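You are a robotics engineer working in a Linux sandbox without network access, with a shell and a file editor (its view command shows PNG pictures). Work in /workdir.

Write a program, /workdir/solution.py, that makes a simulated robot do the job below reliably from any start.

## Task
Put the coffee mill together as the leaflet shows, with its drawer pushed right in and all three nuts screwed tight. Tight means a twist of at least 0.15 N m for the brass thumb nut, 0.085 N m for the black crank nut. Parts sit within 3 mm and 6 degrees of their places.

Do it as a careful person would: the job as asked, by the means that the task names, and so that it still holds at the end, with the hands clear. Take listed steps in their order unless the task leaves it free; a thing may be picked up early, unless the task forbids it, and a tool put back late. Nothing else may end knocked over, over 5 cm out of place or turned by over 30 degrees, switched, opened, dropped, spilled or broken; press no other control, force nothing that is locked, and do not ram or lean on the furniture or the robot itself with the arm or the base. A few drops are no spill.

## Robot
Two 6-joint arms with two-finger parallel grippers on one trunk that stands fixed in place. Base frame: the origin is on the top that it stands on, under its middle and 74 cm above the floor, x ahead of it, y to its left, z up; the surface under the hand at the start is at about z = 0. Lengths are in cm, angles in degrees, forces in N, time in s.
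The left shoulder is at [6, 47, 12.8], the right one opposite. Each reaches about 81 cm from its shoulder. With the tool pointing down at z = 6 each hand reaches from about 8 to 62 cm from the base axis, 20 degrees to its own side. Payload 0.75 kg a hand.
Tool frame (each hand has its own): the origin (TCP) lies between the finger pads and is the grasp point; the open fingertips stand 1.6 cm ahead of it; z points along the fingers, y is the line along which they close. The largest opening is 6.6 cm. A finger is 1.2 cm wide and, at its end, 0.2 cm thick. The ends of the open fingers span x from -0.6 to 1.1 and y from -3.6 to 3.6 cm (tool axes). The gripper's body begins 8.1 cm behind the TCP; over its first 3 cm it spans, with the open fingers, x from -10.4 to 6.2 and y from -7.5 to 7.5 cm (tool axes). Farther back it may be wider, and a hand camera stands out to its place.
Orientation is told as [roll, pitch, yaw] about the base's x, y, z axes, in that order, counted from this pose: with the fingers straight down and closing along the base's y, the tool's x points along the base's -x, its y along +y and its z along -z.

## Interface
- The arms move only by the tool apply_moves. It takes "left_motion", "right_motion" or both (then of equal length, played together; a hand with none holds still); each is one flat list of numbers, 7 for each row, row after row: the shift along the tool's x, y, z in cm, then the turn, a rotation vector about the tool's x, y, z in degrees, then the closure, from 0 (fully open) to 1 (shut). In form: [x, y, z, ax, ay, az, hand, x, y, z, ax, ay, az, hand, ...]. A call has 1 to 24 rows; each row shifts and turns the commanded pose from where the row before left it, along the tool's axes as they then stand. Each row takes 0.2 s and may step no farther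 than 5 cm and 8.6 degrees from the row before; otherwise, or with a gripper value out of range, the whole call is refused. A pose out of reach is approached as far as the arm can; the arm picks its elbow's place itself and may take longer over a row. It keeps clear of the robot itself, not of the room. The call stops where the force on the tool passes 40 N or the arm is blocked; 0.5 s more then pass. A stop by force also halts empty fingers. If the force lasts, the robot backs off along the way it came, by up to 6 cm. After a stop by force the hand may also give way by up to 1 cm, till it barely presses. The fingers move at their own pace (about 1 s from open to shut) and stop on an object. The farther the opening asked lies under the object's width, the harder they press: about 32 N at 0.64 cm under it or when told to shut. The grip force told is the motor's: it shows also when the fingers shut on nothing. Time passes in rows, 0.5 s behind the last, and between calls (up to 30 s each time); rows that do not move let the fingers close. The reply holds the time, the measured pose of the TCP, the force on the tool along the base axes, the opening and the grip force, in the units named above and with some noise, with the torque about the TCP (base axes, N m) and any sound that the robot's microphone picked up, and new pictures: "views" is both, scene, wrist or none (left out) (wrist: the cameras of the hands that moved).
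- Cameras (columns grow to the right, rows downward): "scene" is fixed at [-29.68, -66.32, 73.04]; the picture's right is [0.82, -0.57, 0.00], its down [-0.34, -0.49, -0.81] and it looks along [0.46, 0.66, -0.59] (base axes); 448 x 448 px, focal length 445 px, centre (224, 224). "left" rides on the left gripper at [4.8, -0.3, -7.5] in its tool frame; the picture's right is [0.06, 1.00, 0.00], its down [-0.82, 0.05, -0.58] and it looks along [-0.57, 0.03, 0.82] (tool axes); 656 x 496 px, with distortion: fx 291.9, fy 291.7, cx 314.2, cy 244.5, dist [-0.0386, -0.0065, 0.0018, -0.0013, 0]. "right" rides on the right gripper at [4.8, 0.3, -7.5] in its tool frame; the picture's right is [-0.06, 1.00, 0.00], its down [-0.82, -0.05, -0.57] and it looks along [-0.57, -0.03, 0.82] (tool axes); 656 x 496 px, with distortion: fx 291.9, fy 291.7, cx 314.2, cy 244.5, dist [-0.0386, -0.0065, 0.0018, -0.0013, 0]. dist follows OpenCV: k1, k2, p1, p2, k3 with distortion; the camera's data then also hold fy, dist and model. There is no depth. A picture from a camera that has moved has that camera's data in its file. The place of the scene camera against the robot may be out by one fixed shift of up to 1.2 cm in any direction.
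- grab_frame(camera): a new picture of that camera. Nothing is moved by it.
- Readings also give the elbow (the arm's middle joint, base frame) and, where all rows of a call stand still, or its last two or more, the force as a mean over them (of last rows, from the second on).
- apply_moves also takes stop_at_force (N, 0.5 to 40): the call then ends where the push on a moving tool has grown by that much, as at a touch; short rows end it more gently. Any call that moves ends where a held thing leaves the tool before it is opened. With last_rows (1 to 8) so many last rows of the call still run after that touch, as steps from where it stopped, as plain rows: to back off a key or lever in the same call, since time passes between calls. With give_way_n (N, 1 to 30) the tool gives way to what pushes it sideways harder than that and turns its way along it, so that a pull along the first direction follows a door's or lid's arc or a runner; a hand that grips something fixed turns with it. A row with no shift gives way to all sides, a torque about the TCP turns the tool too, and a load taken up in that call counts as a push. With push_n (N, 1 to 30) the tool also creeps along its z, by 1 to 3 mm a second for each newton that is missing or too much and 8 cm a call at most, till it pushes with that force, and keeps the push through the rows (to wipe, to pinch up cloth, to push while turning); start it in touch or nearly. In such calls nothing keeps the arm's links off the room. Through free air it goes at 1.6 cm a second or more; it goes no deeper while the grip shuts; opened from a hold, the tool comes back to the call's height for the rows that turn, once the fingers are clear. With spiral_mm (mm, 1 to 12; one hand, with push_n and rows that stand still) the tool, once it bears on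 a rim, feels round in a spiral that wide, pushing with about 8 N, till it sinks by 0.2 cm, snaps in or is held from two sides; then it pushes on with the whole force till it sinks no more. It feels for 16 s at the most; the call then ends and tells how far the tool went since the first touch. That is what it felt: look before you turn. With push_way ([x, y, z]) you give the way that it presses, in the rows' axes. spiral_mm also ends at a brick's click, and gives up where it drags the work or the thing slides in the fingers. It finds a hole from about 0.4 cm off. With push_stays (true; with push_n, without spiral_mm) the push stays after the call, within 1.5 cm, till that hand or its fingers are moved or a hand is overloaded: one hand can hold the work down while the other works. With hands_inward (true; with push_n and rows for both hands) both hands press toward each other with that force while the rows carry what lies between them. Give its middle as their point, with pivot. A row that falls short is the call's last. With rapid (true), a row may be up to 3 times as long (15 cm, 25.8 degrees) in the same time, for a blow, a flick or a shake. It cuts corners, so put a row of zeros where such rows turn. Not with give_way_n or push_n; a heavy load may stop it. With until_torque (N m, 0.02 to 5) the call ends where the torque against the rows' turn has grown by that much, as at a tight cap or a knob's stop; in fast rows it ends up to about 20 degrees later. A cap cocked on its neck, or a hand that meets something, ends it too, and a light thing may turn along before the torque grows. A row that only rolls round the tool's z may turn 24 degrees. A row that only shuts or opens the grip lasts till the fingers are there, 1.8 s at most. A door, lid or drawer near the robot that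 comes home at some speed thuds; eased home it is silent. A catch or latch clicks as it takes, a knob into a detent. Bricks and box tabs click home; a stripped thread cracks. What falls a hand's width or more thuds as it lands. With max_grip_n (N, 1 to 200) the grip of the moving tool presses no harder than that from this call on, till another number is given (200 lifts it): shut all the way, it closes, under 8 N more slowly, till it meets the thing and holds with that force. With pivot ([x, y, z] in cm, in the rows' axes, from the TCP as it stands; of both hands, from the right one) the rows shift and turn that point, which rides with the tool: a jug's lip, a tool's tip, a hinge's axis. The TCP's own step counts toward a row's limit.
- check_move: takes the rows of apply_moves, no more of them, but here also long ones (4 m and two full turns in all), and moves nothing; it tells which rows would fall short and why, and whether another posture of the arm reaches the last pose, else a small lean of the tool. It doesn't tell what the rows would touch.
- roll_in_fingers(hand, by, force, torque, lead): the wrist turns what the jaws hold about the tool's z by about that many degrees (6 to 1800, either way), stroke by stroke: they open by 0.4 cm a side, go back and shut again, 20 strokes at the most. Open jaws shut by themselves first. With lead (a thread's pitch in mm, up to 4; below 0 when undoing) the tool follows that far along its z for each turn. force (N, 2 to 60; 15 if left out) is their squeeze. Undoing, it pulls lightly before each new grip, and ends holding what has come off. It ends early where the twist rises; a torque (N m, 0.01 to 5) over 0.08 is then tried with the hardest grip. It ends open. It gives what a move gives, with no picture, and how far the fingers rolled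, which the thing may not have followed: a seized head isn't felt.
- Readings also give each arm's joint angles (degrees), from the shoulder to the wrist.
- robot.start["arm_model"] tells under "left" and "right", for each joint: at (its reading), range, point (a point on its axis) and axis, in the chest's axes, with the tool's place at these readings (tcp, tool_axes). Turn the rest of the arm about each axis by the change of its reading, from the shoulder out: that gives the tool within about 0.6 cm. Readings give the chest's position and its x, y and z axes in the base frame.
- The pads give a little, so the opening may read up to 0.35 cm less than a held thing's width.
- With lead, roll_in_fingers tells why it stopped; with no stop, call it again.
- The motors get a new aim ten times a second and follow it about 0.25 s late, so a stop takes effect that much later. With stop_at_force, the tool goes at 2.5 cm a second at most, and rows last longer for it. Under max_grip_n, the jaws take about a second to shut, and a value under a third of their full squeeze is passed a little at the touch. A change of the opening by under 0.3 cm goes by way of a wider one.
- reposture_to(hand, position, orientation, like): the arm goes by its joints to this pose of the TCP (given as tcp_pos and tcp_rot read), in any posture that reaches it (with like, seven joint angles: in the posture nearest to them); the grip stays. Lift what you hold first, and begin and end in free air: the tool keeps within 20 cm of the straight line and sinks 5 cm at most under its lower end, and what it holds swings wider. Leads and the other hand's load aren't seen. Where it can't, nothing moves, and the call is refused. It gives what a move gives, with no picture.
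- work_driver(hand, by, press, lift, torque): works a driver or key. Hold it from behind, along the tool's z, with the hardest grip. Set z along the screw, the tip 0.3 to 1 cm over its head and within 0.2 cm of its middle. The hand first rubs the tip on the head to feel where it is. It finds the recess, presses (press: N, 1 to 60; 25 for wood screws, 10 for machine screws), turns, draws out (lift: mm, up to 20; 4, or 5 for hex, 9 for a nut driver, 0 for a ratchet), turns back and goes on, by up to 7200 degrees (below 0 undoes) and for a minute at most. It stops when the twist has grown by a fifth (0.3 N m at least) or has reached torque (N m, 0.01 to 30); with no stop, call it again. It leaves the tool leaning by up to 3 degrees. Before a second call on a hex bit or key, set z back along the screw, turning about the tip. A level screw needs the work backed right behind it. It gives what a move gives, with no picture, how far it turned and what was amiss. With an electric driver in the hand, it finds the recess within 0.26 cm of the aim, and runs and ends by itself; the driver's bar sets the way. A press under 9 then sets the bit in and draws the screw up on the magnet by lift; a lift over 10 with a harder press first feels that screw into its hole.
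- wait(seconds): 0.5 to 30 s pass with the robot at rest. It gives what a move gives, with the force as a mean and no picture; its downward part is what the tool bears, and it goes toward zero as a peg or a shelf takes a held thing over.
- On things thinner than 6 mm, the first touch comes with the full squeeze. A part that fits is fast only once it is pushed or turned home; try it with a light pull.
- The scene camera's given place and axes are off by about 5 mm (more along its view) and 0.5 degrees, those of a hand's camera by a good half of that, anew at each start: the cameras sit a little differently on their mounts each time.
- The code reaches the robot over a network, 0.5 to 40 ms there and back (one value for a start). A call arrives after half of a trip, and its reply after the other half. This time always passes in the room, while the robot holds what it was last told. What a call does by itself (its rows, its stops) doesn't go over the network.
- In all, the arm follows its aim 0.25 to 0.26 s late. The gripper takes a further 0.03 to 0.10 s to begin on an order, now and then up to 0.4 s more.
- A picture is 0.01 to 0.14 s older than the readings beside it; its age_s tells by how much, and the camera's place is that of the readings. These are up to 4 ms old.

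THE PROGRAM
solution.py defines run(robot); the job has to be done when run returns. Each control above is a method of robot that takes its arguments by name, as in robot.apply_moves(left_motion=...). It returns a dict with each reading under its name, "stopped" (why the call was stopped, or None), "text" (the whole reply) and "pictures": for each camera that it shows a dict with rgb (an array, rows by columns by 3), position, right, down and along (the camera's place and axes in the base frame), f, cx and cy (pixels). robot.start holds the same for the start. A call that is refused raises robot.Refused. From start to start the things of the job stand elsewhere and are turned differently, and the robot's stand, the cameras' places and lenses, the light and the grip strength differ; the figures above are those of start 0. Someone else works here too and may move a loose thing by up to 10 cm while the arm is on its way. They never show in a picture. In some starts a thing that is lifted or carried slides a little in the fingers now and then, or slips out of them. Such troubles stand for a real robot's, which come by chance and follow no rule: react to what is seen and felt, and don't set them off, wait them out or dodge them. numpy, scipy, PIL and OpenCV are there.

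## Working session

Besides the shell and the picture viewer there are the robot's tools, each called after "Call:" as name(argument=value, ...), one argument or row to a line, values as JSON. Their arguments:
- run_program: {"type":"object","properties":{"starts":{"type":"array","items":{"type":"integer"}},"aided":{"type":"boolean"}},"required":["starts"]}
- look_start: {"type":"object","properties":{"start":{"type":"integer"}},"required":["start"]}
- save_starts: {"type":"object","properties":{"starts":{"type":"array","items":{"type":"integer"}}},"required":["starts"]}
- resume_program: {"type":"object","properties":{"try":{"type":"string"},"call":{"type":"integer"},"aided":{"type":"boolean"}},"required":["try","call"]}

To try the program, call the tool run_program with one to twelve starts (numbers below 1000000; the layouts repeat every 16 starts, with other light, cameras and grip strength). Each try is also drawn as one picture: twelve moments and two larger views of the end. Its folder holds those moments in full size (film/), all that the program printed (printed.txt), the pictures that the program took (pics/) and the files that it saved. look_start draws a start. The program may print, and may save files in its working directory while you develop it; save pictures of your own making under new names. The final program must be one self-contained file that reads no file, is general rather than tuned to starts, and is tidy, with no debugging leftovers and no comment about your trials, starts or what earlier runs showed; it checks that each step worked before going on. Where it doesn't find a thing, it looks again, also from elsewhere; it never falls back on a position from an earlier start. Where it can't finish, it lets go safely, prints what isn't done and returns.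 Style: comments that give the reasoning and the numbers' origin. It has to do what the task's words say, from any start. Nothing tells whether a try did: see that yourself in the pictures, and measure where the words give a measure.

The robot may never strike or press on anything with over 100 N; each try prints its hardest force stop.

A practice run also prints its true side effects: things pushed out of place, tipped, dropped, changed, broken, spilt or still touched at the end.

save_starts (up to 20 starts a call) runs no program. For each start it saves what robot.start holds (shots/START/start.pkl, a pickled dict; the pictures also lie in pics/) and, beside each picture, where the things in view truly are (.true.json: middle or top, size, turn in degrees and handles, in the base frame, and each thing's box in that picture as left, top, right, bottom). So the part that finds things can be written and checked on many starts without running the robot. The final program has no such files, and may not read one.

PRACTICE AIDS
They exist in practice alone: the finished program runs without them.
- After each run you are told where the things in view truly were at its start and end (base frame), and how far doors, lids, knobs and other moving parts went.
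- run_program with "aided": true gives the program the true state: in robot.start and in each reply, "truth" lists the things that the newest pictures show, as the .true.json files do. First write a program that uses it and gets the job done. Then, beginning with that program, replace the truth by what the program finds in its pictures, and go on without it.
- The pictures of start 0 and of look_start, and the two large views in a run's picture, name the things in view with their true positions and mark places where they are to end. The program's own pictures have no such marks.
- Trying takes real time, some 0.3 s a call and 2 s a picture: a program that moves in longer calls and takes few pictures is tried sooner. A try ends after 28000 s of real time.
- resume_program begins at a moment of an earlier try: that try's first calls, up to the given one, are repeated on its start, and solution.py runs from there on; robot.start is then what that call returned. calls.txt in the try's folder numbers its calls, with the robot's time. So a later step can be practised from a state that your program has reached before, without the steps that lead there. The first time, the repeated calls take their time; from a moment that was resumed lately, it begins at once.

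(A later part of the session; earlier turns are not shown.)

View /workdir/runs/034_start103/film.png

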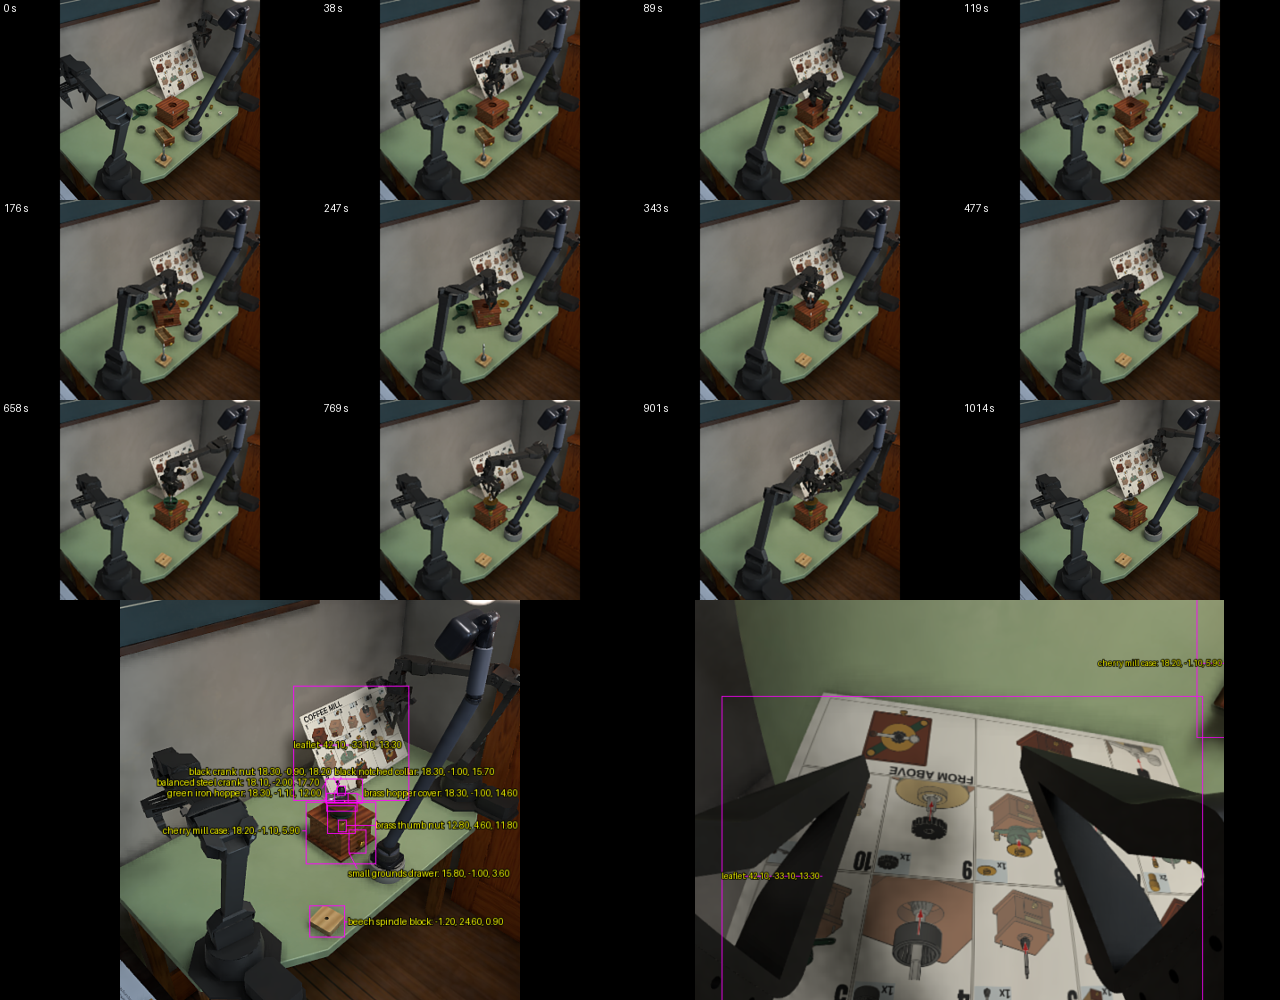

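```bash
cd /workdir; ls runs/034_start103; sed -n 960,1440p solution.py
```

```text
calls.txt
film
film.png
pics
printed.txt
solution.py
    """Sets the arms' errors so that all sightings agree on one case standing on the table; returns that.

    The wrist's readings are up to several degrees off, those of the big joints under one.
    """
    arms = list(dict.fromkeys(fit.view.arm for fit in sightings))
    sigma = np.r_[np.tile([1, 0.7, 0.7, 3, 3, 3, 0.1, 0.1, 0.15], len(arms)), 99, 99, 999]
    floor = np.diag(np.square([0.06, 0.06, 0.04, 0.15, 0.15, 0.15]))  # what joint offsets can't explain
    whiten = [np.linalg.cholesky(inv(fit.cov + floor)).T for fit in sightings]
    top = frame((0, 0, TOP))

    def misfit(x):
        rows = []
        for fit, weights in zip(sightings, whiten):
            arm = fit.view.arm
            seen = arm.tool_at(fit.view.joints, x[9 * arms.index(arm):][:9]) @ arm.mount @ fit.seen
            rows.append(weights @ gap(inv(flat(*x[-3:]) @ top) @ seen @ top, np.eye(4)))
        return np.r_[np.ravel(rows), x / sigma]

    first = sightings[0].pose
    x = np.r_[np.zeros(9 * len(arms)), first[:2, 3], yaw_of(first)]
    for _ in range(4):
        now = misfit(x)
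        slopes = np.column_stack([(misfit(x + nudge) - now) / 1e-3 for nudge in 1e-3 * np.eye(len(x))])
        x -= np.linalg.lstsq(slopes, now, rcond=None)[0]
    for k, arm in enumerate(arms):
        arm.errors = x[9 * k:9 * k + 9]
    return flat(*x[-3:]), np.sqrt(np.square(misfit(x)[:6 * len(sightings)]).reshape(-1, 6).mean(1))


def colour_maps(view, hidden):
    """How well each pixel suits each kind of thing, from 0 to 1, judged against the table's colour.

    The limits lie between what the table (shadows included) and the parts show in many lights.
    """
    logs = np.log(view.smooth + 8)
    layers = logs[..., 0] - logs[..., 1], logs[..., 2] - logs[..., 1], logs[..., 1]
    work = (MAP_X > -3) & (MAP_X < 30) & (np.abs(MAP_Y) < 36)
    on_table = seen_on_map(view, layers, 0, hidden)[:, work]
    on_table = on_table[:, ~np.isnan(on_table[0])]
    table = np.median(on_table, axis=1) if on_table.size else np.median(layers, axis=(1, 2))
    red, blue, light = (layer - usual for layer, usual in zip(layers, table))
    # Sun and shade can differ more than the table and a black part, so brightness goes by the table nearby.
    bare = np.float32(((np.hypot(red, blue) < 0.08) & (light > -0.7) | (view.smooth[..., 1] > 240)) & (hidden == 0))
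    light = light - cv2.blur(bare * light, (61, 61)) / (cv2.blur(bare, (61, 61)) + 0.03)
    maps = {"any": np.maximum(ramp(np.hypot(red, blue), 0.06, 0.16), ramp(-light, 0.8, 1.2)),
            "green": ramp(-red, 0.08, 0.2),
            "brass": ramp(-blue, 0.15, 0.4),
            "beech": ramp(red, 0.08, 0.18) * ramp(-blue, -0.12, -0.02) * ramp(blue, -0.55, -0.4),
            "black": ramp(-light, 0.25, 0.7) * ramp(blue, -0.08, 0.02) * ramp(red, -0.14, -0.06),
            "steel": ramp(blue, 0.04, 0.14),
            "white": ramp(blue, 0.04, 0.14) * ramp(light, -0.8, -0.3)}
    return {kind: image.astype(np.float16) for kind, image in maps.items()}


def in_camera(view, known):
    """(shape, pose) pairs in a camera's axes, less those that can't be in its picture."""
    placed = [(shape, inv(view.pose) @ pose) for shape, pose in known]
    return [(shape, pose) for shape, pose in placed if view.within(view.pixels(apply(pose, shape.cloud[::7]))).any()]


def locate(shape, guess, views, known, blurs=(8, 5, 3, 2, 1, 0.8), shake=0.15):
    """Fits a shape that rests on the table.  Each camera may be turned a little (shake, degrees)."""
    def placed(x):
        return frame(x[:3]) @ guess @ flat(0, 0, x[3])

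    def outline(k, view):
        return Outline(view, shape, lambda x: frame(turn=(*x[4 + 2 * k:6 + 2 * k], 0)) @ inv(view.pose) @ placed(x),
                       in_camera(view, known))

    fit = Fit([outline(k, view) for k, view in enumerate(views)], np.zeros(4 + 2 * len(views)),
              [1, 1, 0.1, 10] + [shake] * 2 * len(views), blurs)
    fit.pose = placed(fit.x)
    return fit


class Search:
    """Seeks things on the table in a set of pictures.  known: (shape, pose) of what is accounted for."""

    def __init__(self, views, known):
        self.views, self.known = views, []
        self.hidden = [finger_mask(view) for view in views]
        for shape, pose in known:
            self.account_for(shape, pose)
        self.colours = [colour_maps(view, hidden) for view, hidden in zip(views, self.hidden)]

    def account_for(self, shape, pose):
        self.known.append((shape, pose))
        for view, hidden in zip(self.views, self.hidden):
            hidden |= cv2.dilate(view.cover(shape, inv(view.pose) @ pose), np.ones((3, 3), np.uint8))

    def evidence(self, thing):
        """A place counts if no picture shows bare table there, and if it shows the right colour."""
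        maps = np.ma.masked_invalid([seen_on_map(view, (colours["any"], colours[thing.colour]), thing.level, hidden)
                                     for view, colours, hidden in zip(self.views, self.colours, self.hidden)])
        return np.where(FREE, ((maps[:, 0].min(0) + maps[:, 1].mean(0)) / 2).filled(np.nan), np.nan)

    def shown(self, shape, pose):
        """(view, share of the shape in sight, its colours) for the three pictures that show it best."""
        found = []
        for view, colours, hidden in zip(self.views, self.colours, self.hidden):
            points = apply(inv(view.pose) @ pose, shape.cloud)
            pixels = view.pixels(points)
            column, row = np.round(pixels[view.within(pixels) & (points[:, 2] > 1)]).astype(int).T
            free = hidden[row, column] == 0
            share = free.sum() / len(points)
            if share > 0.4:
                found.append((share ** 2 / norm(points.mean(0)), view,
                              {kind: image[row[free], column[free]].mean(dtype=float) for kind, image in colours.items()}))
        return [entry[1:] for entry in sorted(found, key=lambda entry: -entry[0])[:3]]

    def judge(self, thing, guess):
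        """Fits the thing near a guess.  The fit's worth joins its edges and its colour.

        Shine and shade leave a part 0.4 to 0.9 of its colour.  The right thing is worth over 0.5, others under 0.4.
        """
        shown = self.shown(thing.shape, guess)
        if not shown:
            return None
        near = [(shape, pose) for shape, pose in self.known if norm((pose - guess)[:3, 3]) < 25]
        fit = locate(thing.shape, guess, [view for view, _ in shown], near, shake=0.3)
        colour = np.mean([colours[thing.colour] for _, colours in self.shown(thing.shape, fit.pose) or shown])
        fit.worth = fit.score * np.sqrt(min(colour / 0.55, 1))
        return fit

    def find(self, thing):
        """The best fit at the likeliest places, or None."""
        def better(best, guess):
            return max(filter(None, (best, self.judge(thing, guess))), key=lambda fit: fit.worth, default=None)

        yaws = np.arange(0, thing.period, 7.5) if thing.period else [0]
        about = flat(*2 * thing.shape.cloud.mean(0)[:2], 180)  # a footprint hardly tells one end from the other
        best = None
        for match, place in likely_places(self.evidence(thing), thing.shape, yaws, 8):
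            if match < 0.06 or (best and best.worth > 0.68):
                break
            best = better(best, place)
            if thing.period == 360:
                best = better(best, place @ about)
        if best and thing.period == 360:
            best = better(best, best.pose @ about)
        return best if best and best.worth > 0.45 and best.count > 40 else None


# ------------------------------------------------------------------------------- what stands where

class Cell:
    """The two arms and all that is known about the table."""

    def __init__(self, robot):
        self.robot = robot
        self.arms = self.left, self.right = Arm(robot, "left"), Arm(robot, "right")
        # The case is too wide for the hand, which pinches the wood between its bore and an edge of its top.
        self.case = Thing("case", CASE, period=90, grip=Grip(4.65, (0, 4.8, TOP - 1), (0, 180)))
        self.leaflet = Thing("leaflet", ROUND_LEAFLET, "steel", 0.3)
        self.hopper = Thing("hopper", HOPPER, "green", 0.4, 180, Grip(2.6, (0, 0, 3), (90, -90, 75, 105, -75, -105)))
        self.drawer = Thing("drawer", DRAWER, "beech", 2, 360, Grip(5.6, (1.9, 0, 2.3), (0,), shifts=(0, 3, 5)))
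        self.block = Thing("spindle block", BLOCK, "beech", 1.5, 90)
        self.spindle = Thing("spindle", SPINDLE, "steel", 1, 60, Grip(1.04, (0, 0, 5.9)))
        self.cover = Thing("cover", COVER, "brass", 0.2, 0, Grip(3.4, (0, 0, 0.5)))
        self.crank = Thing("crank", CRANK, "steel", 0.4, 360, Grip(2.2, (0, 0, 0.25), (0, 180, 15, -15, 165, -165), 0.15))
        self.burr = Thing("ring burr", BURR, "black", 2.1, 0, Grip(4.8, (0, 0, 1.1)))
        self.collar = Thing("collar", COLLAR, "black", 0.6, 60, Grip(3.7, (0, 0, 0.2), range(-165, 180, 30), 0.15))
        self.crank_nut = Thing("crank nut", CRANK_NUT, "black", 1, 0, Grip(2.24, (0, 0, 0.25), ahead=0.1))
        self.bush = Thing("bush", BUSH, "white", 1.7, 0, Grip(2.2, (0, 0, 1.05)))
        self.thumb_nuts = [Thing("thumb nut", THUMB_NUT, "brass", 2, 0, Grip(2.06, (0, 0, 1.1), ahead=0)) for _ in STUDS]
        # Large things are sought first: their knobs and bosses could pass for the small ones.
        self.loose = [self.hopper, self.drawer, self.block, self.spindle, self.cover, self.crank, self.burr,
                      self.collar, self.crank_nut, self.bush, *self.thumb_nuts]
        self.mounted = {}  # part: its pose in the case's axes
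        self.surveyed = False

    def on_case(self, case=None, but=()):
        case = self.case.pose if case is None else case
        return [(part.shape, case @ pose) for part, pose in self.mounted.items() if part not in but]

    def known(self, but=()):
        """(shape, pose) of everything whose place is known."""
        things = [thing for thing in (self.case, self.leaflet, *self.loose) if thing.pose is not None and thing not in but]
        return [(MAST, frame()), *((ARM_FOOT, flat(*arm.hinges[0, :2])) for arm in self.arms),
                *((thing.shape, thing.pose) for thing in things), *self.on_case(but=but)]

    def cloud(self, but=(), more=()):
        """Points on everything that a hand must keep clear of, and on more (shape, pose)."""
        points = [apply(pose, shape.cloud) for shape, pose in (*self.known(but), *more)] + [WALL.cloud]
        points += [apply(flat(*arm.hinges[0, :2]), KEEP_OUT.cloud) for arm in self.arms]
        if not self.surveyed:  # parts are under 13 cm high, and the leaflet stands at the far side
            points += [Shape(box(-6, 45, -40, 40, 12, 13), box(38, 55, -55, 8, 0, 27), pitch=9).cloud]
        return cKDTree(np.concatenate(points), leafsize=32, balanced_tree=False)

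    def rest(self, arm):
        if norm((arm.tool - arm.rest_pose())[:3, 3]) > 2:
            arm.travel(arm.rest_pose(), self.cloud())

    def other(self, arm):
        return self.right if arm is self.left else self.left

    def nearest_arm(self, pose):
        return min(self.arms, key=lambda arm: norm(arm.hinges[0] - pose[:3, 3]))

    def view_from(self, arm, target, distance, yaw, lean=0, above=22):
        """A picture of a target, from as near the wanted side as the arm can get; None if it can't."""
        cloud = self.cloud()
        for turn, more in itertools.product((0, 20, -20, 45, -45), (0, 7, -7, 15, -15)):
            pose = arm.viewpoint(target, distance, yaw + turn, lean + more, above)
            path = arm.clearance(pose, cloud) > 1.5 and arm.route(pose, cloud)
            if path:
                arm.travel(pose, cloud, path)
                return arm.look()
        return None

    def tour(self, arm, stops, turn=0):
        """Pictures from a list of stops given for the left arm; the right arm's are their mirror image."""
        self.rest(self.other(arm))
        views = [self.view_from(arm, (x, y * arm.side, z), distance, (yaw + turn) * arm.side, lean, above)
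                 for (x, y, z), distance, yaw, lean, above in stops]
        return [view for view in views if view]

    def survey(self):
        """Finds the case, learns the arms' errors from it, and finds the parts."""
        # target, distance, yaw, lean, degrees above the picture's middle
        middle = [((19, 0, TOP), 23, -70, 0, 12), ((19, 0, TOP), 20, -10, 0, 10), ((19, 0, TOP), 20, -135, 0, 8)]
        views, sightings = [], []
        for arm in self.arms:
            for turn in (0, 25, -25):
                new = self.tour(arm, middle, turn)
                views += new
                sightings += filter(None, map(discover_case, new))
                if sum(fit.view.arm is arm for fit in sightings) >= 3:
                    break
            else:
                raise Trouble(f"the {arm.name} hand's camera does not find the case")
            views += self.tour(arm, self.SIDE_STOPS)
        sightings = face_case(sightings)
        self.case.pose, misfits = calibrate(sightings)
        while misfits.max() > 4 and len(sightings) > 4:  # one that disagrees is a wrong fit
            del sightings[misfits.argmax()]
            self.case.pose, misfits = calibrate(sightings)
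        for view in views:
            view.pose = view.arm.tool_at(view.joints) @ view.arm.mount
        search = Search(views, self.known())
        place = likely_places(search.evidence(self.leaflet), LEAFLET, range(-12, 13, 2), 1)[0][1]
        fit = locate(LEAFLET, place, [view for view in views if in_camera(view, [(LEAFLET, place)])], search.known,
                     (12, 8, 5, 3, 2, 1.2), 0.5)
        self.leaflet.pose = fit.pose if fit.score > 0.5 else place
        search.account_for(self.leaflet.shape, self.leaflet.pose)
        self.surveyed = True
        self.identify(search, [thing for thing in self.loose if thing is not self.spindle])

    SIDE_STOPS = [((6, 12, 0), 30, -100, 0, 22), ((7, 22, 0), 28, -170, 0, 22), ((20, 20, 0), 30, -170, 0, 24),
                  ((5, 30, 0), 28, -100, 14, 24), ((20, 30, 0), 29, -60, 10, 24), ((32, 16, 0), 31, -20, 0, 24)]

    def identify(self, search, things):
        for thing in things:
            fit = search.find(thing)
            thing.pose = fit.pose if fit else None
            if fit:
                search.account_for(thing.shape, thing.pose)
            if fit and thing is self.block:
                self.spindle.pose = raised(thing.pose, 0.7)
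                search.account_for(SPINDLE, self.spindle.pose)


# ---------------------------------------------------------------------------------- taking and placing

LEANS = (0, -12, 12, -24, 24, -35, 35, -6, 6)  # of the hand, in the order in which they are tried
SLIGHT_LEANS = (0, -12, 12, -6, 6)  # with more, pressing a part home tends to tip it in the fingers
ROOMY, TIGHT = 0.8, 0.25  # room round the hand: beyond all errors of its place, and the least worth trying


class Handling(Cell):
    """Picks parts off the table and brings them somewhere."""

    def ease(self, arm, pose, width, cloud, above=3.5, needed=TIGHT):
        """How well a pose suits an arm that comes from above: its room, less a little for a wound-up wrist."""
        joints = arm.joints_for(pose)
        if joints is None or arm.joints_for(raised(pose, above)) is None:
            return None
        room = arm.clearance(pose, cloud, min(width, OPEN), enough=1.5)
        for opening in (width, width - 1.6):  # the robot shuns its mast by its own readings, with open or shut fingers
            if room > needed:
                room = distance_to(MAST_CLOUD, hand_boxes(min(opening, OPEN)), arm.chain(joints)[0], room)
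        return room - abs(joints[5]) / 150 if room > needed else None

    def chooser(self, thing, goals, height):
        """A function of arm and hold: (ease, goal) for the goal that is easiest to come down to, or None."""
        cloud = self.cloud(but=[thing])

        def choose(arm, hold):
            eases = [(self.ease(arm, raised(goal @ hold, 1.5), thing.grip.width + 1, cloud, max(height, 3.5)), goal)
                     for goal in goals]
            return max((entry for entry in eases if entry[0] is not None), key=lambda entry: entry[0], default=None)

        return choose

    def grasps(self, thing, cloud, needed, choose=None, leans=LEANS, shifts=(0,)):
        """Yields (arm, hold) that suit both the thing's place and a goal: upright first, the nearer arm first."""
        for arm in sorted(self.arms, key=lambda arm: norm(arm.hinges[0] - thing.pose[:3, 3])):
            for lean in leans:
                holds = [flat(shift, 0) @ thing.hold(yaw, lean) for yaw in thing.grip.yaws for shift in shifts]
                eases = [self.ease(arm, thing.pose @ hold, thing.grip.width + 1.6, cloud, needed=needed) for hold in holds]
                ranked = []
                for ease, k in sorted(((ease, k) for k, ease in enumerate(eases) if ease is not None), reverse=True)[:5]:
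                    there = choose(arm, holds[k]) if choose else (0,)
                    if there:
                        ranked.append((ease + there[0], k))
                yield from ((arm, holds[k]) for _, k in sorted(ranked, reverse=True))

    def spot(self, arm, thing):
        """Looks at a thing from where the hand is.  Returns how far it is from where it was thought to be."""
        view, before = arm.look(), thing.pose
        sought = self.block if thing is self.spindle else thing  # polished steel shows less well than its block
        search = Search([view], self.known(but=[thing, sought]))
        fit = search.judge(sought, sought.pose)
        if not fit:  # its place is hidden from here; the fingers will tell
            return 0.0
        if fit.score < 0.6:  # colours are unsure in the hand's shadow: at the known place, edges do
            fit = search.find(sought) or (fit if fit.worth > 0.45 else None)
        if not fit:
            thing.forget()
            return np.inf
        sought.pose = fit.pose
        if thing is self.spindle:
            thing.pose = locate(SPINDLE, raised(fit.pose, 0.7), [view], [(BLOCK, fit.pose)], (5, 3, 2, 1, 0.8)).pose
        if thing is self.collar:  # its notches repeat every 30 degrees, the hole in it every 60
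            fits = [locate(COLLAR, fit.pose @ flat(0, 0, yaw), [view], [], (3, 2, 1, 0.8)) for yaw in range(-10, 50, 10)]
            thing.pose = max(fits, key=lambda fit: fit.outlines[0].match(fit.x)).pose
        return norm((thing.pose - before)[:2, 3])

    def seek(self, thing):
        """Looks for a thing that is not where it was: round that place first, then all over the table."""
        sought = self.block if thing is self.spindle else thing
        near = sorted(self.arms, key=lambda arm: norm(arm.hinges[0, :2] - thing.last_seen))
        target = (*thing.last_seen, 0)
        heading = bearing(near[0].hinges[0], thing.last_seen)
        self.rest(near[1])
        views = []
        for look in (lambda: [self.view_from(near[0], target, 29, heading + turn, above=16) for turn in (-45, 45)],
                     lambda: self.tour(near[0], self.SIDE_STOPS), lambda: self.tour(near[1], self.SIDE_STOPS),
                     lambda: self.tour(near[0], self.SIDE_STOPS, 40), lambda: self.tour(near[1], self.SIDE_STOPS, 40)):
            views = views[-8:] + [view for view in look() if view]
            if views:
                self.identify(Search(views, self.known(but=[thing, sought])), [sought])
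            if thing.pose is not None:
                return
        raise Trouble(f"the {thing.name} is nowhere to be seen")

    def seek_missing(self):
        """What has not been seen would not be kept clear of."""
        for thing in self.loose:
            if thing.pose is None:
                self.seek(thing)

    def reach_for(self, thing, choose, leans, shunned=()):
        """Brings an open hand over the thing.  Returns (arm, hold), or None if no hold but the shunned ones suits."""
        cloud, others, shifts = self.cloud(), self.cloud(but=[thing]), (0,) if choose else thing.grip.shifts
        grasps = (itertools.islice(self.grasps(thing, others, room, choose, leans, shifts), 30) for room in (ROOMY, TIGHT))
        for arm, hold in itertools.chain(*grasps):
            if any(norm(gap(hold, other)[3:]) < 20 for other in shunned):
                continue
            self.rest(self.other(arm))
            hover = raised(thing.pose @ hold, thing.shape.bounds[1, 2] - thing.grip.point[2] + 2)
            if thing is self.spindle:  # open fingers pass down along its shaft
                hover = raised(thing.pose @ hold, 3.5)
            arm.closure = 0.0
            path = arm.route(hover, cloud)
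            beyond = frame(-0.3 * (UP + arm.outward(hover[:3, 3])))  # a little deeper, and nearer to the robot
            down = path and arm.line(hover, beyond @ thing.pose @ hold, path[-1])
            if down and arm.allows(path + down):
                arm.travel(hover, cloud, path)
                return arm, hold
        return None

    def take(self, thing, choose=None, leans=LEANS):
        """Picks a thing up so that a goal can be chosen for it.  Returns the arm that holds it."""
        failed = []
        for _ in range(6):
            if thing.pose is None:
                self.seek(thing)
            reached = failed and self.reach_for(thing, choose, leans, failed) or self.reach_for(thing, choose, leans)
            if not reached and choose:  # it lies awkwardly: take it anyhow and stand it somewhere handier
                self.put_down(self.take(thing))
                reached = self.reach_for(thing, choose, leans)
            if not reached:  # perhaps it is not where it seemed to be
                thing.forget()
                break
            arm, hold = reached
            height = (arm.tool - thing.pose @ hold)[2, 3]
            if self.spot(arm, thing) > 1:
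                continue
            goal = thing.aim(hold, arm.tool)
            arm.slide(raised(goal, height))
            arm.closure = max(0.0, 1 - (thing.grip.width + 1.8) / OPEN)
            if arm.glide(goal, 1.1, 1.5) and self.spot(arm, thing) < 0.6 and arm.glide(thing.aim(hold, arm.tool), 0):
                if self.seize(arm, thing, thing.pose):
                    thing.pose = None
                    arm.slide(raised(arm.tool, 2.5), pace=0.3)
                    self.check_load(arm, arm.look())
                    return arm
                arm.grip(max(arm.width, thing.grip.width) + 1.4)
                thing.forget()
            failed.append(hold)
            arm.slide(raised(arm.tool, height), pace=0.4)
        raise Trouble(f"the {thing.name} could not be picked up")

    def seize(self, arm, thing, pose):
        """Shuts the fingers on a thing that stands at a pose.  False if what they hold is not as wide as it."""
        arm.grip(0)
        if abs(arm.width - thing.grip.width) > 0.5:
            return False
        arm.held, arm.grasp = thing, inv(arm.tool) @ pose
        arm.grasp[1, 3] -= apply(arm.grasp, thing.grip.point)[1]  # the jaws draw it to their middle
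        return True

    def put_down(self, arm):
        """Stands the held part on a free spot in the middle of the arm's side of the table."""
        thing, cloud = arm.held, self.cloud()
        spots = np.array([(x, y * arm.side, 2) for x in range(8, 34, 2) for y in range(14, 38, 2)])
        merit = np.minimum(cloud.query(spots)[0], 8) - 0.1 * norm(spots - (19, 22 * arm.side, 2), axis=1)
        middle = flat(*-thing.shape.bounds.mean(0)[:2])
        places = [[flat(x, y, yaw) @ middle for yaw in range(0, 360, 30)] for x, y, _ in spots[np.argsort(-merit)[:12]]]
        places = [[goal for goal in goals if distance_to(cloud, thing.shape.bounds[None], goal, 2) > 1.5] for goals in places]
        if thing is self.spindle:  # it only stands in its block
            places = [thing.alike(raised(self.block.pose, 0.7))]
        while places:
            best = self.chooser(thing, places.pop(0), 3)(arm, inv(arm.grasp))
            path = best and arm.route(raised(best[1] @ inv(arm.grasp), 3), cloud)
            if not path:
                continue
            arm.travel(None, cloud, path)
            self.check_load(arm, arm.look())
            goal = best[1] @ inv(arm.grasp)
            if arm.glide(goal, 0.3, 0.6) or (arm.tool - goal)[2, 3] < 0.9:
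                arm.press(2, 0.3)
                thing.pose = best[1]
                self.let_go(arm, thing.shape.bounds[1, 2] - thing.grip.point[2] + 1.5)
                return
            arm.slide(raised(arm.tool, 3), pace=0.4)  # something is in the way there
            places = [[other for other in goals if norm((other - best[1])[:2, 3]) > 5] for goals in places]
        raise Trouble(f"there is no room to put the {thing.name} down")

    def check_hold(self, arm):
        """Raises Trouble if the held part has slipped out: the fingers then shut farther than its width."""
        thing = arm.held
        if arm.width < thing.grip.width - 0.6:
            arm.held, thing.last_seen = None, arm.tool[:2, 3]
            raise Trouble(f"the {thing.name} has left the fingers")

    def check_load(self, arm, view):
        """Finds how the held part lies in the fingers now."""
        self.check_hold(arm)
        thing = arm.held
        middle = frame((thing.grip.ahead, 0, FINGERTIP - 0.4))
        hiding = in_camera(view, [(CASE, self.case.pose), *self.on_case(but=[thing])])

        def grasp(x):
            return middle @ twist(x) @ inv(middle) @ arm.grasp

        def fitted(sigma, blurs, starts):
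            return best_fit(lambda: [Outline(view, thing.shape, lambda x: inv(arm.mount) @ grasp(x), hiding)],
                            starts, sigma, blurs, 0.75)

        fit = fitted([0.1, 0.05, 0.05, 0.5, 1, 2], (3, 2, 1.5, 1, 0.8), [np.zeros(6)])
        if fit.score < 0.7:  # it can slide along the pads and turn about the line between them
            slips = [np.array([x, 0, z, 0, tip, 0]) for x, z, tip in
                     ((0, 0, 0), (0, 0.3, 0), (0.3, 0, 0), (-0.3, 0, 0), (0, 0, 10), (0, 0, -10))]
            tells = fit.count > 100  # an outline as small as the crank nut's dome tells neither tilt nor distance
            wide = fitted([0.4, 0.05, 0.4, 1, 12, 6] if tells else [0.03, 0.05, 0.4, 0.5, 0.5, 2], (9, 6, 4, 2, 1, 0.8), slips)
            fit = wide if wide.score > fit.score + 0.08 else fit
        if fit.score < 0.5:  # it may have gone only just now, before the fingers could follow
            arm.grip(0)
            self.check_hold(arm)
        arm.grasp = grasp(fit.x)
        return fit

    def let_go(self, arm, rise, play=1.4):
        """Opens the fingers by some play and lifts them off the part."""
        arm.grip(arm.width + play)
        arm.held = None
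        arm.slide(raised(arm.tool, rise), pace=0.4)
# --------------------------------------------------------------------------------------- the assembly
```

```bash
cd /workdir; sed -n 1440,1990p solution.py
```

```text
OFFERED = 12.3  # from home: the drawer's far end then clears the case's overhanging top by 1 cm
LEDGE = 1.2  # the height at which the drawer runs
ENTERED = 5.3  # from home: the fingers that hold the drawer then are 0.6 cm from that top
DRAWER_LEAN = -15  # shows the hand's camera the opening, and lets the fingers get nearer to it
STROKE = 160  # the wrist rolls 175 degrees either way
PLAY = 13  # how far collar and crank turn either way on the spindle's hexagon

# What helps a part that sticks.  Feeling round suits small parts only: it tips large ones in the fingers.
SMALL = {"spiral_mm": 4}, {"spiral_mm": 6}
KEYED = {"turn": 40}, {"turn": -45}, {"turn": -30}  # a hexagon meets its hole somewhere within 60 degrees


def standing(case):
    """A pose of the case, set level on the table under the middle of its top."""
    return flat(*apply(case, (0, 0, TOP))[:2], yaw_of(case))


def clear_of_case(tool, width, case, needed=1.2):
    return box_distance(hand_boxes(min(width, OPEN)), apply(inv(tool) @ case, CASE.cloud[::3])) > needed


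class Assembly(Handling):
    """The leaflet's steps."""

    case_home, case_lost = None, False

    def sight(self, arm, but=()):
        """Looks at the mill.  Returns the picture and the case's pose as this arm has it here."""
        view = arm.look()
        if arm.held:
            self.check_load(arm, view)
        base = inv(view.pose) @ self.case.pose
        parts = {self.case: np.eye(4), **self.mounted}

        def outline(part):
            others = [(other.shape, base @ pose) for other, pose in parts.items() if other is not part]
            return Outline(view, part.shape, lambda x: base @ about_top(x) @ parts[part], others + arm.load_in_view(),
                           wood_inside if part is self.case else any_step)

        large = [part for part in (self.case, self.hopper, self.cover) if part in parts and part not in but]

        def fitted(steps, blurs):
            starts = [np.zeros(6)] + [sign * np.eye(6)[k] * step for k, step in steps.items() for sign in (1, -1)]
            return best_fit(lambda: [outline(part) for part in large], starts, [0.5, 0.5, 0.15, 0.4, 0.4, 2], blurs, 0.75)

        # A wide search can take one of the case's parallel edges for the next, so narrow ones come first.
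        fit = fitted({0: 0.6, 1: 0.6}, (5, 3, 2, 1, 0.8))
        if fit.score < 0.7:
            fit = max(fit, fitted({5: 4, 0: 1.3, 1: 1.3}, (9, 6, 4, 2, 1, 0.8)), key=lambda fit: fit.score)
        if fit.score < 0.45:
            self.case_lost = True
            raise Trouble("the mill is not where it was")
        case = self.case.pose @ about_top(fit.x)
        self.case.pose = standing(case)
        return view, case

    def inspect(self, view, case, part, sigma):
        """Fits a mounted part, which may have shifted."""
        base = inv(view.pose) @ case
        others = [(shape, inv(view.pose) @ pose) for shape, pose in self.on_case(case, but=[part])]
        fit = Fit([Outline(view, part.shape, lambda x: base @ self.mounted[part] @ twist(x),
                           [(CASE, base), *others, *view.arm.load_in_view()])], np.zeros(6), sigma, (5, 3, 2, 1, 0.8))
        fit.pose = self.mounted[part] @ twist(fit.x)
        return fit

    def sight_seat(self, arm, seat):
        """Where this arm has a seat, which is given in the case's axes."""
        view, case = self.sight(arm)
        if self.crank in self.mounted:  # so high up, the case's outline is out by up to 0.3 cm, the crank's by 0.1
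            fit = self.inspect(view, case, self.crank, [0.2, 0.2, 0.1, 1, 1, 8])
            if fit.score > 0.6:
                case = case @ flat(*fit.pose[:2, 3])
        return case @ seat

    def line_up(self, arm, seat, height):
        """Brings the held part down to a height over its seat (in the case's axes), by sight.

        Returns the tool's pose for that seat.
        """
        for attempt in range(4):
            goal = self.sight_seat(arm, seat) @ inv(arm.grasp)
            off = gap(raised(goal, height + 1.2), arm.tool)
            if norm(off[:2]) > 0.3 or norm(off[3:]) > 1.5 or off[2] > 0.4:
                arm.slide(raised(goal, height + 1.2))
                if norm(off[:2]) > 0.6 or norm(off[3:]) > 3:
                    continue
            if arm.glide(goal, height) and norm((arm.tool @ arm.grasp - goal @ arm.grasp)[:2, 3]) < 0.08 + 0.03 * attempt:
                break
        return goal

    def push_down(self, arm, goal, depth, tricks):
        """Presses the held part toward a goal, with one trick after the other where it sticks.  Returns the height left."""
        height = (arm.tool - goal)[2, 3]
        for trick in ({}, *tricks):
            sinking = True
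            while sinking:
                arm.press(4, height, **trick)
                before, height, trick = height, (arm.tool - goal)[2, 3], {}
                self.check_hold(arm)
                if height < depth:
                    return height
                sinking = height < before - 0.3
        return height

    def insert(self, arm, seat, gate, depth, tricks):
        """Pushes the held part to within a depth of its seat.  A close fit begins at the height `gate`."""
        part = arm.held
        for aside in ((0, 0), (0, 0), (0.1, 0), (-0.1, 0), (0, 0.1), (0, -0.1)):  # sight can be a millimetre out
            goal = self.line_up(arm, flat(*aside) @ seat, gate + 0.25)
            if (arm.tool - goal)[2, 3] > gate + 0.75:  # caught on the spindle's tip, where pressing would only tip it
                continue
            arm.slide(raised(goal, gate - 0.2), pace=0.5)  # pressing drifts aside, so the fit is entered first
            height = self.push_down(arm, goal, depth, tricks)
            if height < depth:  # the hand also sinks where the part tips or slides in the fingers, or goes beside a stud
                off = gap(inv(self.sight_seat(arm, seat)) @ arm.tool @ arm.grasp, np.eye(4))
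                if off[2] < depth + 0.2 and norm(off[3:5]) < 8 and norm(off[:2]) < 0.42:
                    return goal
            elif height < gate - 1.5:  # it is through this fit, and has met another
                gate = height + 0.1
            arm.slide(raised(arm.tool, gate + 1.4 - height), pace=0.3)
            if part is self.crank_nut:  # its dome doesn't show how pressing has left it in the fingers
                break
        if part in (self.crank_nut, *self.thumb_nuts):  # a new grip sets it straight
            self.put_down(arm)
        raise Trouble(f"the {part.name} does not go in")

    def bring(self, part, seats, height):
        """Takes a part and carries it to a height over the handiest of its seats.  Returns arm and seat."""
        choose = self.chooser(part, [self.case.pose @ seat for seat in seats], height)
        leans = {self.drawer: [DRAWER_LEAN], self.spindle: LEANS}.get(part, SLIGHT_LEANS)
        arm = next((arm for arm in self.arms if arm.held is part), None) or self.take(part, choose, leans)
        best, cloud = choose(arm, inv(arm.grasp)), self.cloud()
        path = best and arm.route(raised(best[1] @ inv(arm.grasp), height), cloud)
        if not path:
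            self.put_down(arm)
            raise Trouble(f"the {part.name} lay wrong in the fingers")
        arm.travel(None, cloud, path)
        return arm, inv(self.case.pose) @ best[1]

    def check_seat(self, arm, part, slack=0.35):
        """Looks whether a part that has been let go sits right, and again from higher up if it seems not to.

        Returns that, and where it is.  The fit puts well seated parts up to 0.15 cm high and 4 degrees aslant.
        """
        arm.grip(OPEN)
        for rise in (0, 2.5):
            if rise:
                arm.slide(raised(arm.tool, rise))
            view, case = self.sight(arm, but=[part])
            fit = self.inspect(view, case, part, [0.05, 0.05, slack * 0.6, 2, 2, 1])
            if fit.score > 0.5 and fit.x[2] < slack and norm(fit.x[3:5]) < 5:
                if part in (self.hopper, self.cover):  # later fits lean on these, so their play must be known
                    self.mounted[part] = flat(*fit.pose[:2, 3], yaw_of(fit.pose), self.mounted[part][2, 3])
                if self.spindle in self.mounted:
                    self.mounted[self.spindle] = self.inspect(view, case, self.spindle, [0.02, 0.02, 0.03, 2, 2, 3]).pose
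                return True, case @ fit.pose
        return False, case @ fit.pose

    def mount(self, part, seat, clear, gate, depth=0.25, tricks=()):
        """Lowers a part onto its seat.  Above the height `clear` it touches nothing."""
        arm, seat = self.bring(part, part.alike(seat), clear + 1.5)
        if clear > gate + 1.2:
            over = seat
            if self.spindle in self.mounted:  # first over the spindle's tip, wherever that leans
                over = frame((*(apply(self.mounted[self.spindle], (0, 0, 11.85)) - seat[:3, 3])[:2], 0)) @ seat
            if not arm.glide(self.line_up(arm, over, clear + 0.3), gate + 1.4, 1.2):
                raise Trouble(f"the {part.name} is caught above its seat")
        for _ in range(3):
            goal = self.insert(arm, seat, gate, depth, tricks)
            if tricks is KEYED:  # to and fro brings the spindle, with its play, to the seat's heading too
                axis = frame((goal @ arm.grasp)[:3, 3])
                goal = raised(goal, (arm.tool - goal)[2, 3])
                for turn in (2 * PLAY, -PLAY, 0):
                    arm.slide(axis @ flat(0, 0, turn) @ inv(axis) @ goal, pace=0.6)
            self.mounted[part], left_at = seat, arm.tool
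            self.let_go(arm, 3.5)
            seated, pose = self.check_seat(arm, part)
            if seated:
                return
            del self.mounted[part]  # it is cocked: draw it out again
            arm.grip(part.grip.width + 1.4)
            arm.glide(left_at, 0, 1)
            if not self.seize(arm, part, pose):
                break
            arm.slide(raised(arm.tool, gate + 0.5), pace=0.3)
        raise Trouble(f"the {part.name} does not sit right")

    # The drawer

    def case_is_at(self, goal, share=1.0):
        off = gap(goal, self.case.pose)
        return norm(off[:2]) < 0.8 * share and abs(off[5]) < 3 * share

    def move_case(self, goal):
        """Draws the case over the table to a pose."""
        if self.case_is_at(goal):
            return
        arm, cloud = self.left, self.cloud(but=[self.case])
        holds = [side @ self.case.hold(yaw) for side in self.case.alike(np.eye(4)) for yaw in self.case.grip.yaws]
        eases = [[self.ease(arm, pose @ hold, OPEN, cloud) for pose in (self.case.pose, goal)] for hold in holds]
        ranked = sorted((-min(pair), k) for k, pair in enumerate(eases) if None not in pair)
        if not ranked:
            raise Trouble("no hand can move the case")
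        hold = holds[ranked[0][1]]
        self.rest(self.other(arm))
        arm.closure = 0.0
        arm.travel(raised(self.case.pose @ hold, 4), self.cloud())
        case = self.sight(arm)[1]
        arm.slide(raised(case @ hold, 3))
        if not arm.glide(case @ hold, 0, 0.6):
            raise Trouble("the fingers don't get into the case's bore")
        arm.grip(0)
        if abs(arm.width - self.case.grip.width) < 0.5:
            for _ in range(6):  # the hand trails by up to 3 cm, and the case turns some 5 degrees in the pinch
                pinch = inv(arm.tool) @ self.case.pose
                arm.slide(goal @ inv(pinch), pace=0.25)
                self.case.pose = standing(arm.tool @ pinch)
                self.sight(arm)
                if self.case_is_at(goal, 0.4):
                    break
        self.let_go(arm, 4)
        self.sight(arm)
        if not self.case_is_at(goal):
            raise Trouble("the case has not followed the hand")

    def places_for_case(self, turns):
        """Yields the poses that the case can be drawn to without touching anything, the nearest first."""
        here, others = self.case.pose, self.cloud(but=[self.case])
        least = min(ROOMY, distance_to(others, CASE.bounds[None], here, 1))
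        moves = itertools.product(range(-2, 8), range(-6, 7), turns)
        for dx, dy, turn in sorted(moves, key=lambda move: norm(np.divide(move, (4, 4, 25)))):
            case = frame((dx, dy, 0)) @ here @ flat(0, 0, turn)
            if all(distance_to(others, CASE.bounds[None], between(here, case, share), 1) >= least for share in (1, 0.7, 0.4)):
                yield case

    def room_to_take(self, part):
        """The case's nearest pose in which a hand gets at a part well, or else at all; None if there is none."""
        others = self.cloud(but=[self.case, part])
        places = list(self.places_for_case([0]))
        for needed in (ROOMY + 0.2, ROOMY - 0.2, TIGHT + 0.05):
            tools = [part.pose @ hold for _, hold in self.grasps(part, others, needed, shifts=part.grip.shifts)]
            for case in places:  # the case may come to stand 0.4 cm off
                if any(clear_of_case(tool, part.grip.width + 1.6, case, needed + 0.4) for tool in tools):
                    return case
        return None

    def free_parts(self):
        """Sets aside what lies so near the mast that no hand would get at it well once the mill has grown."""
        if self.case_home is None:  # a little toward the middle, so that both arms reach all of it
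            self.case_home = frame((0, -np.clip(self.case.pose[1, 3], -2, 2), 0)) @ self.case.pose
        mill = [(CASE, self.case_home), (HOPPER, self.case_home @ flat(0, 0, -45, TOP))]
        fixed = self.cloud(but=[self.case, *self.loose], more=mill)
        for arm in self.arms:
            if arm.held:
                self.put_down(arm)
        for part in self.loose:
            if part.grip and part.pose is not None and not any(self.grasps(part, fixed, ROOMY)):
                case = self.room_to_take(part)
                if case is not None:
                    self.move_case(case)
                    self.put_down(self.take(part))

    def drawer_at(self, distance):
        """The drawer's pose in the case's axes when it is a distance from home."""
        return flat(FRONT - distance, 0, 0, LEDGE)

    def can_offer(self, arm, case):
        """Whether an arm can hold the drawer before the opening of a case that stands so."""
        here, self.case.pose = self.case.pose, case
        offered, cloud = case @ self.drawer_at(OFFERED), self.cloud(but=[self.drawer])
        self.case.pose = here
        tool = offered @ self.drawer.hold(0, DRAWER_LEAN)
        return (distance_to(cloud, DRAWER.bounds[None], raised(offered, 1), 1) > 0.6
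                and self.ease(arm, raised(tool, 1.5), OPEN, cloud) is not None and arm.route(raised(tool, 1), cloud))

    def room_for_drawer(self, arm):
        """The case's nearest pose in which the drawer can be offered to it: the mast stands close before its front."""
        others = self.cloud(but=[self.case, self.drawer])
        picking = self.drawer.pose @ self.drawer.hold(0, DRAWER_LEAN)
        for case in self.places_for_case(range(-60, 61, 4)):
            if (distance_to(others, DRAWER.bounds[None], case @ self.drawer_at(OFFERED), 2) >= 1.5
                    and clear_of_case(picking, OPEN, case)
                    and all(self.can_offer(arm, case @ flat(0, 0, error)) for error in (3, -3))):
                return case
        raise Trouble("there is no room to put the drawer in")

    def enter_drawer(self, arm):
        """Rests the held drawer's far end on the ledge before the opening, and slides it half way in."""
        length = DRAWER.bounds[1, 0]
        dipped = frame((length, 0, -0.25), (0, 3, 0)) @ frame((-length, 0, 0))  # so that the far end finds the floor
        for aside in (0, 0, 0.2, -0.2):
            for _ in range(3):
                case = self.sight(arm)[1]
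                back, slope = -case[:3, 0], unit(case[:3, 2] * 0.6 - case[:3, 0])
                ledge = case @ self.drawer_at(length + 0.3) @ frame((0, aside, 0)) @ dipped @ inv(arm.grasp)
                off = gap(frame(1.5 * slope) @ ledge, arm.tool)
                arm.slide(frame(1.5 * slope) @ ledge)
                if norm(off[:3]) < 0.5 and norm(off[3:]) < 1.5:
                    break
            arm.glide(ledge, 0, back=slope)
            # The opening leaves it 0.1 cm a side.  The wiggle swings the far end by 0.3 cm, so that it finds its way in.
            arm.slide(frame(-1.9 * back - 0.1 * UP) @ ledge, pace=1 / 60, wiggle=2.2)
            drawer = inv(self.sight(arm)[1]) @ arm.tool @ arm.grasp
            if drawer[0, 3] + length > FRONT + 0.6:  # else it has only pushed the case along
                onward = (ledge - arm.tool)[:3, 3] @ back + FRONT - drawer[0, 3] - ENTERED
                arm.glide(frame(-onward * back) @ ledge, 0, 0.7, back)  # along the line that has worked
                return
            arm.slide(frame(1.5 * slope) @ ledge, pace=0.4)
        raise Trouble("the drawer does not go in")

    def fit_drawer(self):
        """Turns the case clear of the mast and puts the drawer half way in."""
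        if not any(arm.held for arm in self.arms):
            if self.drawer.pose is None:
                self.seek(self.drawer)
            arm = self.nearest_arm(self.drawer.pose)
            if not self.can_offer(arm, self.case.pose):
                self.move_case(self.room_for_drawer(arm))
        arm, _ = self.bring(self.drawer, [self.drawer_at(OFFERED)], 1)
        self.enter_drawer(arm)
        self.mounted[self.drawer] = self.drawer_at(FRONT - (inv(self.sight(arm)[1]) @ arm.tool @ arm.grasp)[0, 3])
        self.let_go(arm, 3.5)

    def push_drawer(self):
        """Eases the drawer home with shut fingers on its knob, till the case itself gives way a little."""
        tip = hand_pose((DRAWER.bounds[0, 0], 0, 2.2), 0, -18) @ frame((0.2, 0, -FINGERTIP))
        arm = self.nearest_arm(self.case.pose @ self.mounted[self.drawer])
        self.rest(self.other(arm))
        for pushes in range(4):
            arm.closure = 0.0
            arm.travel(raised(self.case.pose @ self.mounted[self.drawer] @ frame((-1.3, 0, 0)) @ tip, 3.5), self.cloud())
            view, case = self.sight(arm)
            left = FRONT - self.inspect(view, case, self.drawer, [1, 0.05, 0.05, 0.3, 1, 0.5]).pose[0, 3]
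            self.mounted[self.drawer] = self.drawer_at(left)
            if left < 0.1 + 0.12 * pushes:  # a drawer that is home shows a gap of about 0.15 cm
                return
            goal, back = case @ self.drawer_at(-0.3) @ tip, -case[:3, 0]
            arm.grip(0)
            arm.glide(case @ self.drawer_at(left + 1) @ tip, 0, 1.2)
            arm.glide(goal, 1, 0.8, back)
            arm.glide(goal, 0, 0.3, back)
            self.mounted[self.drawer] = self.drawer_at(max(0, (arm.tool - goal)[:3, 3] @ back - 0.3))
            arm.slide(frame(1.3 * back) @ arm.tool, pace=0.4)
        raise Trouble("the drawer does not go right in")

    # The nuts

    def hold_crank(self):
        """Forks the right hand round the crank's knob, lying nearly level to stay under the other hand's sweep."""
        arm = self.right
        knob = apply(self.case.pose @ self.mounted[self.crank], (6.24, 0, 2.2))
        heading = bearing(arm.hinges[0], knob)
        fork = hand_pose(knob, heading, -75) @ frame((-0.35, 0, 0.5 - FINGERTIP))
        self.rest(self.left)
        arm.closure = 0.0
        arm.travel(raised(fork, 3), self.cloud(), near=np.array([heading * arm.axes[0, 2], 0, 130, 0, -25, 0]))
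        if not arm.glide(fork, 0, 1):
            raise Trouble("the hand does not get at the crank's knob")
        arm.grip(0, 5)
        width = arm.width
        arm.grip(width + 0.5)
        if abs(width - 1.85) > 0.5:
            raise Trouble("the crank's knob is not between the fingers")

    def centre_on(self, arm, nut, height):
        """Puts the open hand, wound back, round a nut at a height over its seat.  Returns its pose for the seat."""
        seat = self.mounted[nut]
        above = raised(self.case.pose @ seat @ nut.hold(0), height + 2.5)
        arm.closure = 1 - (nut.grip.width + 1.2) / OPEN
        if norm((arm.tool - above)[:2, 3]) > 1:
            arm.travel(hand_pose(above[:3, 3], bearing(arm.hinges[0], above[:2, 3])), self.cloud())
        else:
            arm.slide(hand_pose(above[:3, 3], yaw_of(arm.tool @ frame(turn=FINGERS_DOWN))))
        arm.roll(-STROKE - arm.wound)
        for _ in range(3):
            axis = self.sight(arm)[1] @ seat
            goal = axis @ nut.hold(yaw_of(inv(axis) @ arm.tool @ frame(turn=FINGERS_DOWN)))
            arm.slide(raised(goal, height + 1.8))
            arm.glide(goal, height)
            if norm((arm.tool - goal)[:2, 3]) < 0.1:
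                break
        return goal

    def twist_home(self, arm, torque):
        """Turns on with the full grip in small steps, as only a resting wrist reads its torque well.  True if tight."""
        arm.grip(0)
        start, twists = arm.wound, [0.0] * 4  # each reading scatters by 0.02 N m, so four are averaged
        while arm.wound < STROKE + 8 and (arm.wound < start + 25 or np.mean(twists[-4:]) > 0.4 * torque):
            arm.roll(2.5)
            twists.append(-arm.torque @ arm.reading[:3, 2])
            if np.mean(twists[-4:]) > torque:
                return True
        return False

    def tighten(self, arm, nut, height, torque):
        """Runs a nut down its thread, whose pitch is 0.1 cm, from a height over its seat, and twists it tight."""
        goal, misses = self.centre_on(arm, nut, height), 0
        for _ in range(18):
            arm.grip(0, 10)  # a light grip slips at the seat, where the wrist overshoots its stop
            off = (arm.tool - goal)[:3, 3]
            misses = misses + 1 if arm.width < nut.grip.width - 0.6 else 0
            if misses > 1:
                del self.mounted[nut]
                raise Trouble(f"the {nut.name} is not on its thread")
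            level = max(height - 0.5, -0.2) < off[2] < height + 0.5  # any lower, they would pinch what is under it
            if not level or norm(off[:2]) > 0.5 or abs(arm.width - nut.grip.width) > 0.35:
                arm.grip(nut.grip.width + 1.2)
                goal = self.centre_on(arm, nut, height)
                continue
            sink = min(0.08, height)
            advance = np.clip(off[2] - height + sink, -0.1, 0.25)  # the aim wanders a little from call to call
            height -= sink
            stopped = arm.roll(STROKE - arm.wound, advance, until_torque=0.07)
            if (stopped or -arm.torque @ arm.reading[:3, 2] > 0.1) and self.twist_home(arm, torque):
                return
            arm.grip(nut.grip.width + 0.9)
            arm.roll(-STROKE - arm.wound)
        raise Trouble(f"the {nut.name} does not get tight")

    def settle_crank(self, arm):
        """Sets spindle, collar and crank straight again, by turning the tight crank nut back and forth.

        In tightening, the fork has yielded by some 7 degrees, and the spindle is wedged 5 past its play in the crank.
        """
        if arm.wound < 60 - STROKE:
            arm.grip(self.crank_nut.grip.width + 0.9)
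            arm.roll(60)
            arm.grip(0)
        arm.roll(-7 - 5 - PLAY)
        self.right.grip(self.right.width + 3)
        for turn in (-PLAY - 8, 2 * PLAY + 8, -PLAY - 3):  # drags the two too far, then straight, then centres the spindle
            arm.roll(turn)

    def screw_on(self, nut, seat, gate, torque):
        """Sets a nut on its stud, whose thread takes it 0.7 cm over its seat, and turns it till it is tight."""
        if nut not in self.mounted:
            arm, seat = self.bring(nut, nut.alike(seat), gate + 1.5)
            self.insert(arm, seat, gate, 0.9, SMALL)
            self.mounted[nut] = seat
            self.let_go(arm, 2.5, 1.2)
        if nut is self.crank_nut:  # the spindle would turn along
            self.hold_crank()
            arm = self.left
        else:
            arm = self.nearest_arm(self.case.pose @ seat)
            self.rest(self.other(arm))
        self.tighten(arm, nut, 0.5, torque)
        if nut is self.crank_nut:
            self.settle_crank(arm)
        self.let_go(arm, 3.5)
        if not self.check_seat(arm, nut, 1 if nut is self.crank_nut else 0.6)[0]:  # a dome shows its height poorly
            raise Trouble(f"the {nut.name} is not down on its seat")
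        if nut is self.crank_nut:
            self.rest(self.left)
            self.let_go(self.right, 3.5)

    def steps(self):
        def seat(z, yaw=-90):
            return flat(0, 0, yaw, z)

        return [("survey", self.survey),
                ("finding all parts", self.seek_missing),
                ("parts within reach", self.free_parts),
                ("drawer", self.fit_drawer),
                ("drawer right in", self.push_drawer),
                ("case back in its place", lambda: self.move_case(self.case_home)),
                ("spindle", lambda: self.mount(self.spindle, seat(6.4), 3.6, 1.1)),
                ("ring burr", lambda: self.mount(self.burr, seat(8.6), 9.7, 1.4, 0.8)),
                ("hopper", lambda: self.mount(self.hopper, seat(TOP, -45), 8.3, 1.7)),
                ("first thumb nut", lambda: self.screw_on(self.thumb_nuts[0], flat(*STUDS[0], 0, 10.42), 1.3, 0.21)),
                ("second thumb nut", lambda: self.screw_on(self.thumb_nuts[1], flat(*STUDS[1], 0, 10.42), 1.3, 0.21)),
                ("bush", lambda: self.mount(self.bush, seat(13.2), 5.1, 4.1, tricks=SMALL)),
                ("cover", lambda: self.mount(self.cover, seat(14), 4.3, 1.2)),
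                ("collar", lambda: self.mount(self.collar, seat(15.25), 3, 2, tricks=KEYED)),
                ("crank", lambda: self.mount(self.crank, seat(16.15), 2.1, 1.1, tricks=KEYED)),
                ("crank nut", lambda: self.screw_on(self.crank_nut, seat(17.08), 1.2, 0.12)),
                ("hands clear", self.withdraw)]

    def withdraw(self):
        """Takes both hands out of the way, with any load; empty fingers first open round what they may be at."""
        for arm in self.arms:
            if not arm.held:
                arm.grip(arm.width + 1.4)
            self.rest(arm)

    def find_case(self):
        """Looks from above for a case that may have been moved.  It is taken to have turned by under 45 degrees."""
        self.withdraw()
        for arm, yaw in itertools.product(self.arms, (-70, -25)):
            if not arm.held:
                self.rest(self.other(arm))
                view = self.view_from(arm, apply(self.case.pose, (0, 0, TOP)), 27, yaw * arm.side, above=12)
                fit = view and discover_case(view)
                if fit:
                    turn = wrap(yaw_of(fit.pose) - yaw_of(self.case.pose), 90)
                    self.case.pose = flat(*apply(fit.pose, (0, 0, TOP))[:2], yaw_of(self.case.pose) + turn)
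                    return

    def recover(self):
        """After trouble: learns whether a load is still held, frees empty hands, and finds the mill if it is lost."""
        for arm in self.arms:
            arm.lead = np.zeros(6)
            if arm.held:
                arm.grip(0)
                try:
                    self.check_hold(arm)
                except Trouble as trouble:
                    print(trouble)
        if not any(arm.held for arm in self.arms):
            self.withdraw()
        if self.case_lost:
            self.find_case()
            self.case_lost = False

    def give_up(self):
        for arm in self.arms:
            if arm.held:
                self.put_down(arm)
        self.withdraw()

    def persist(self, step):
        """Does a step, with up to five new beginnings.  False if it never works."""
        for attempt in range(6):
            try:
                if attempt:
                    self.recover()
                step()
                return True
            except (Trouble, self.robot.Refused) as trouble:
                print(trouble)
        return False


def run(robot):
    job = Assembly(robot)
    steps = job.steps()
    while steps and job.persist(steps[0][1]):
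        del steps[0]
    if steps:
        job.persist(job.give_up)
        print("Not done:", ", ".join(name for name, _ in steps))
    else:
        print("The mill is put together.")
```

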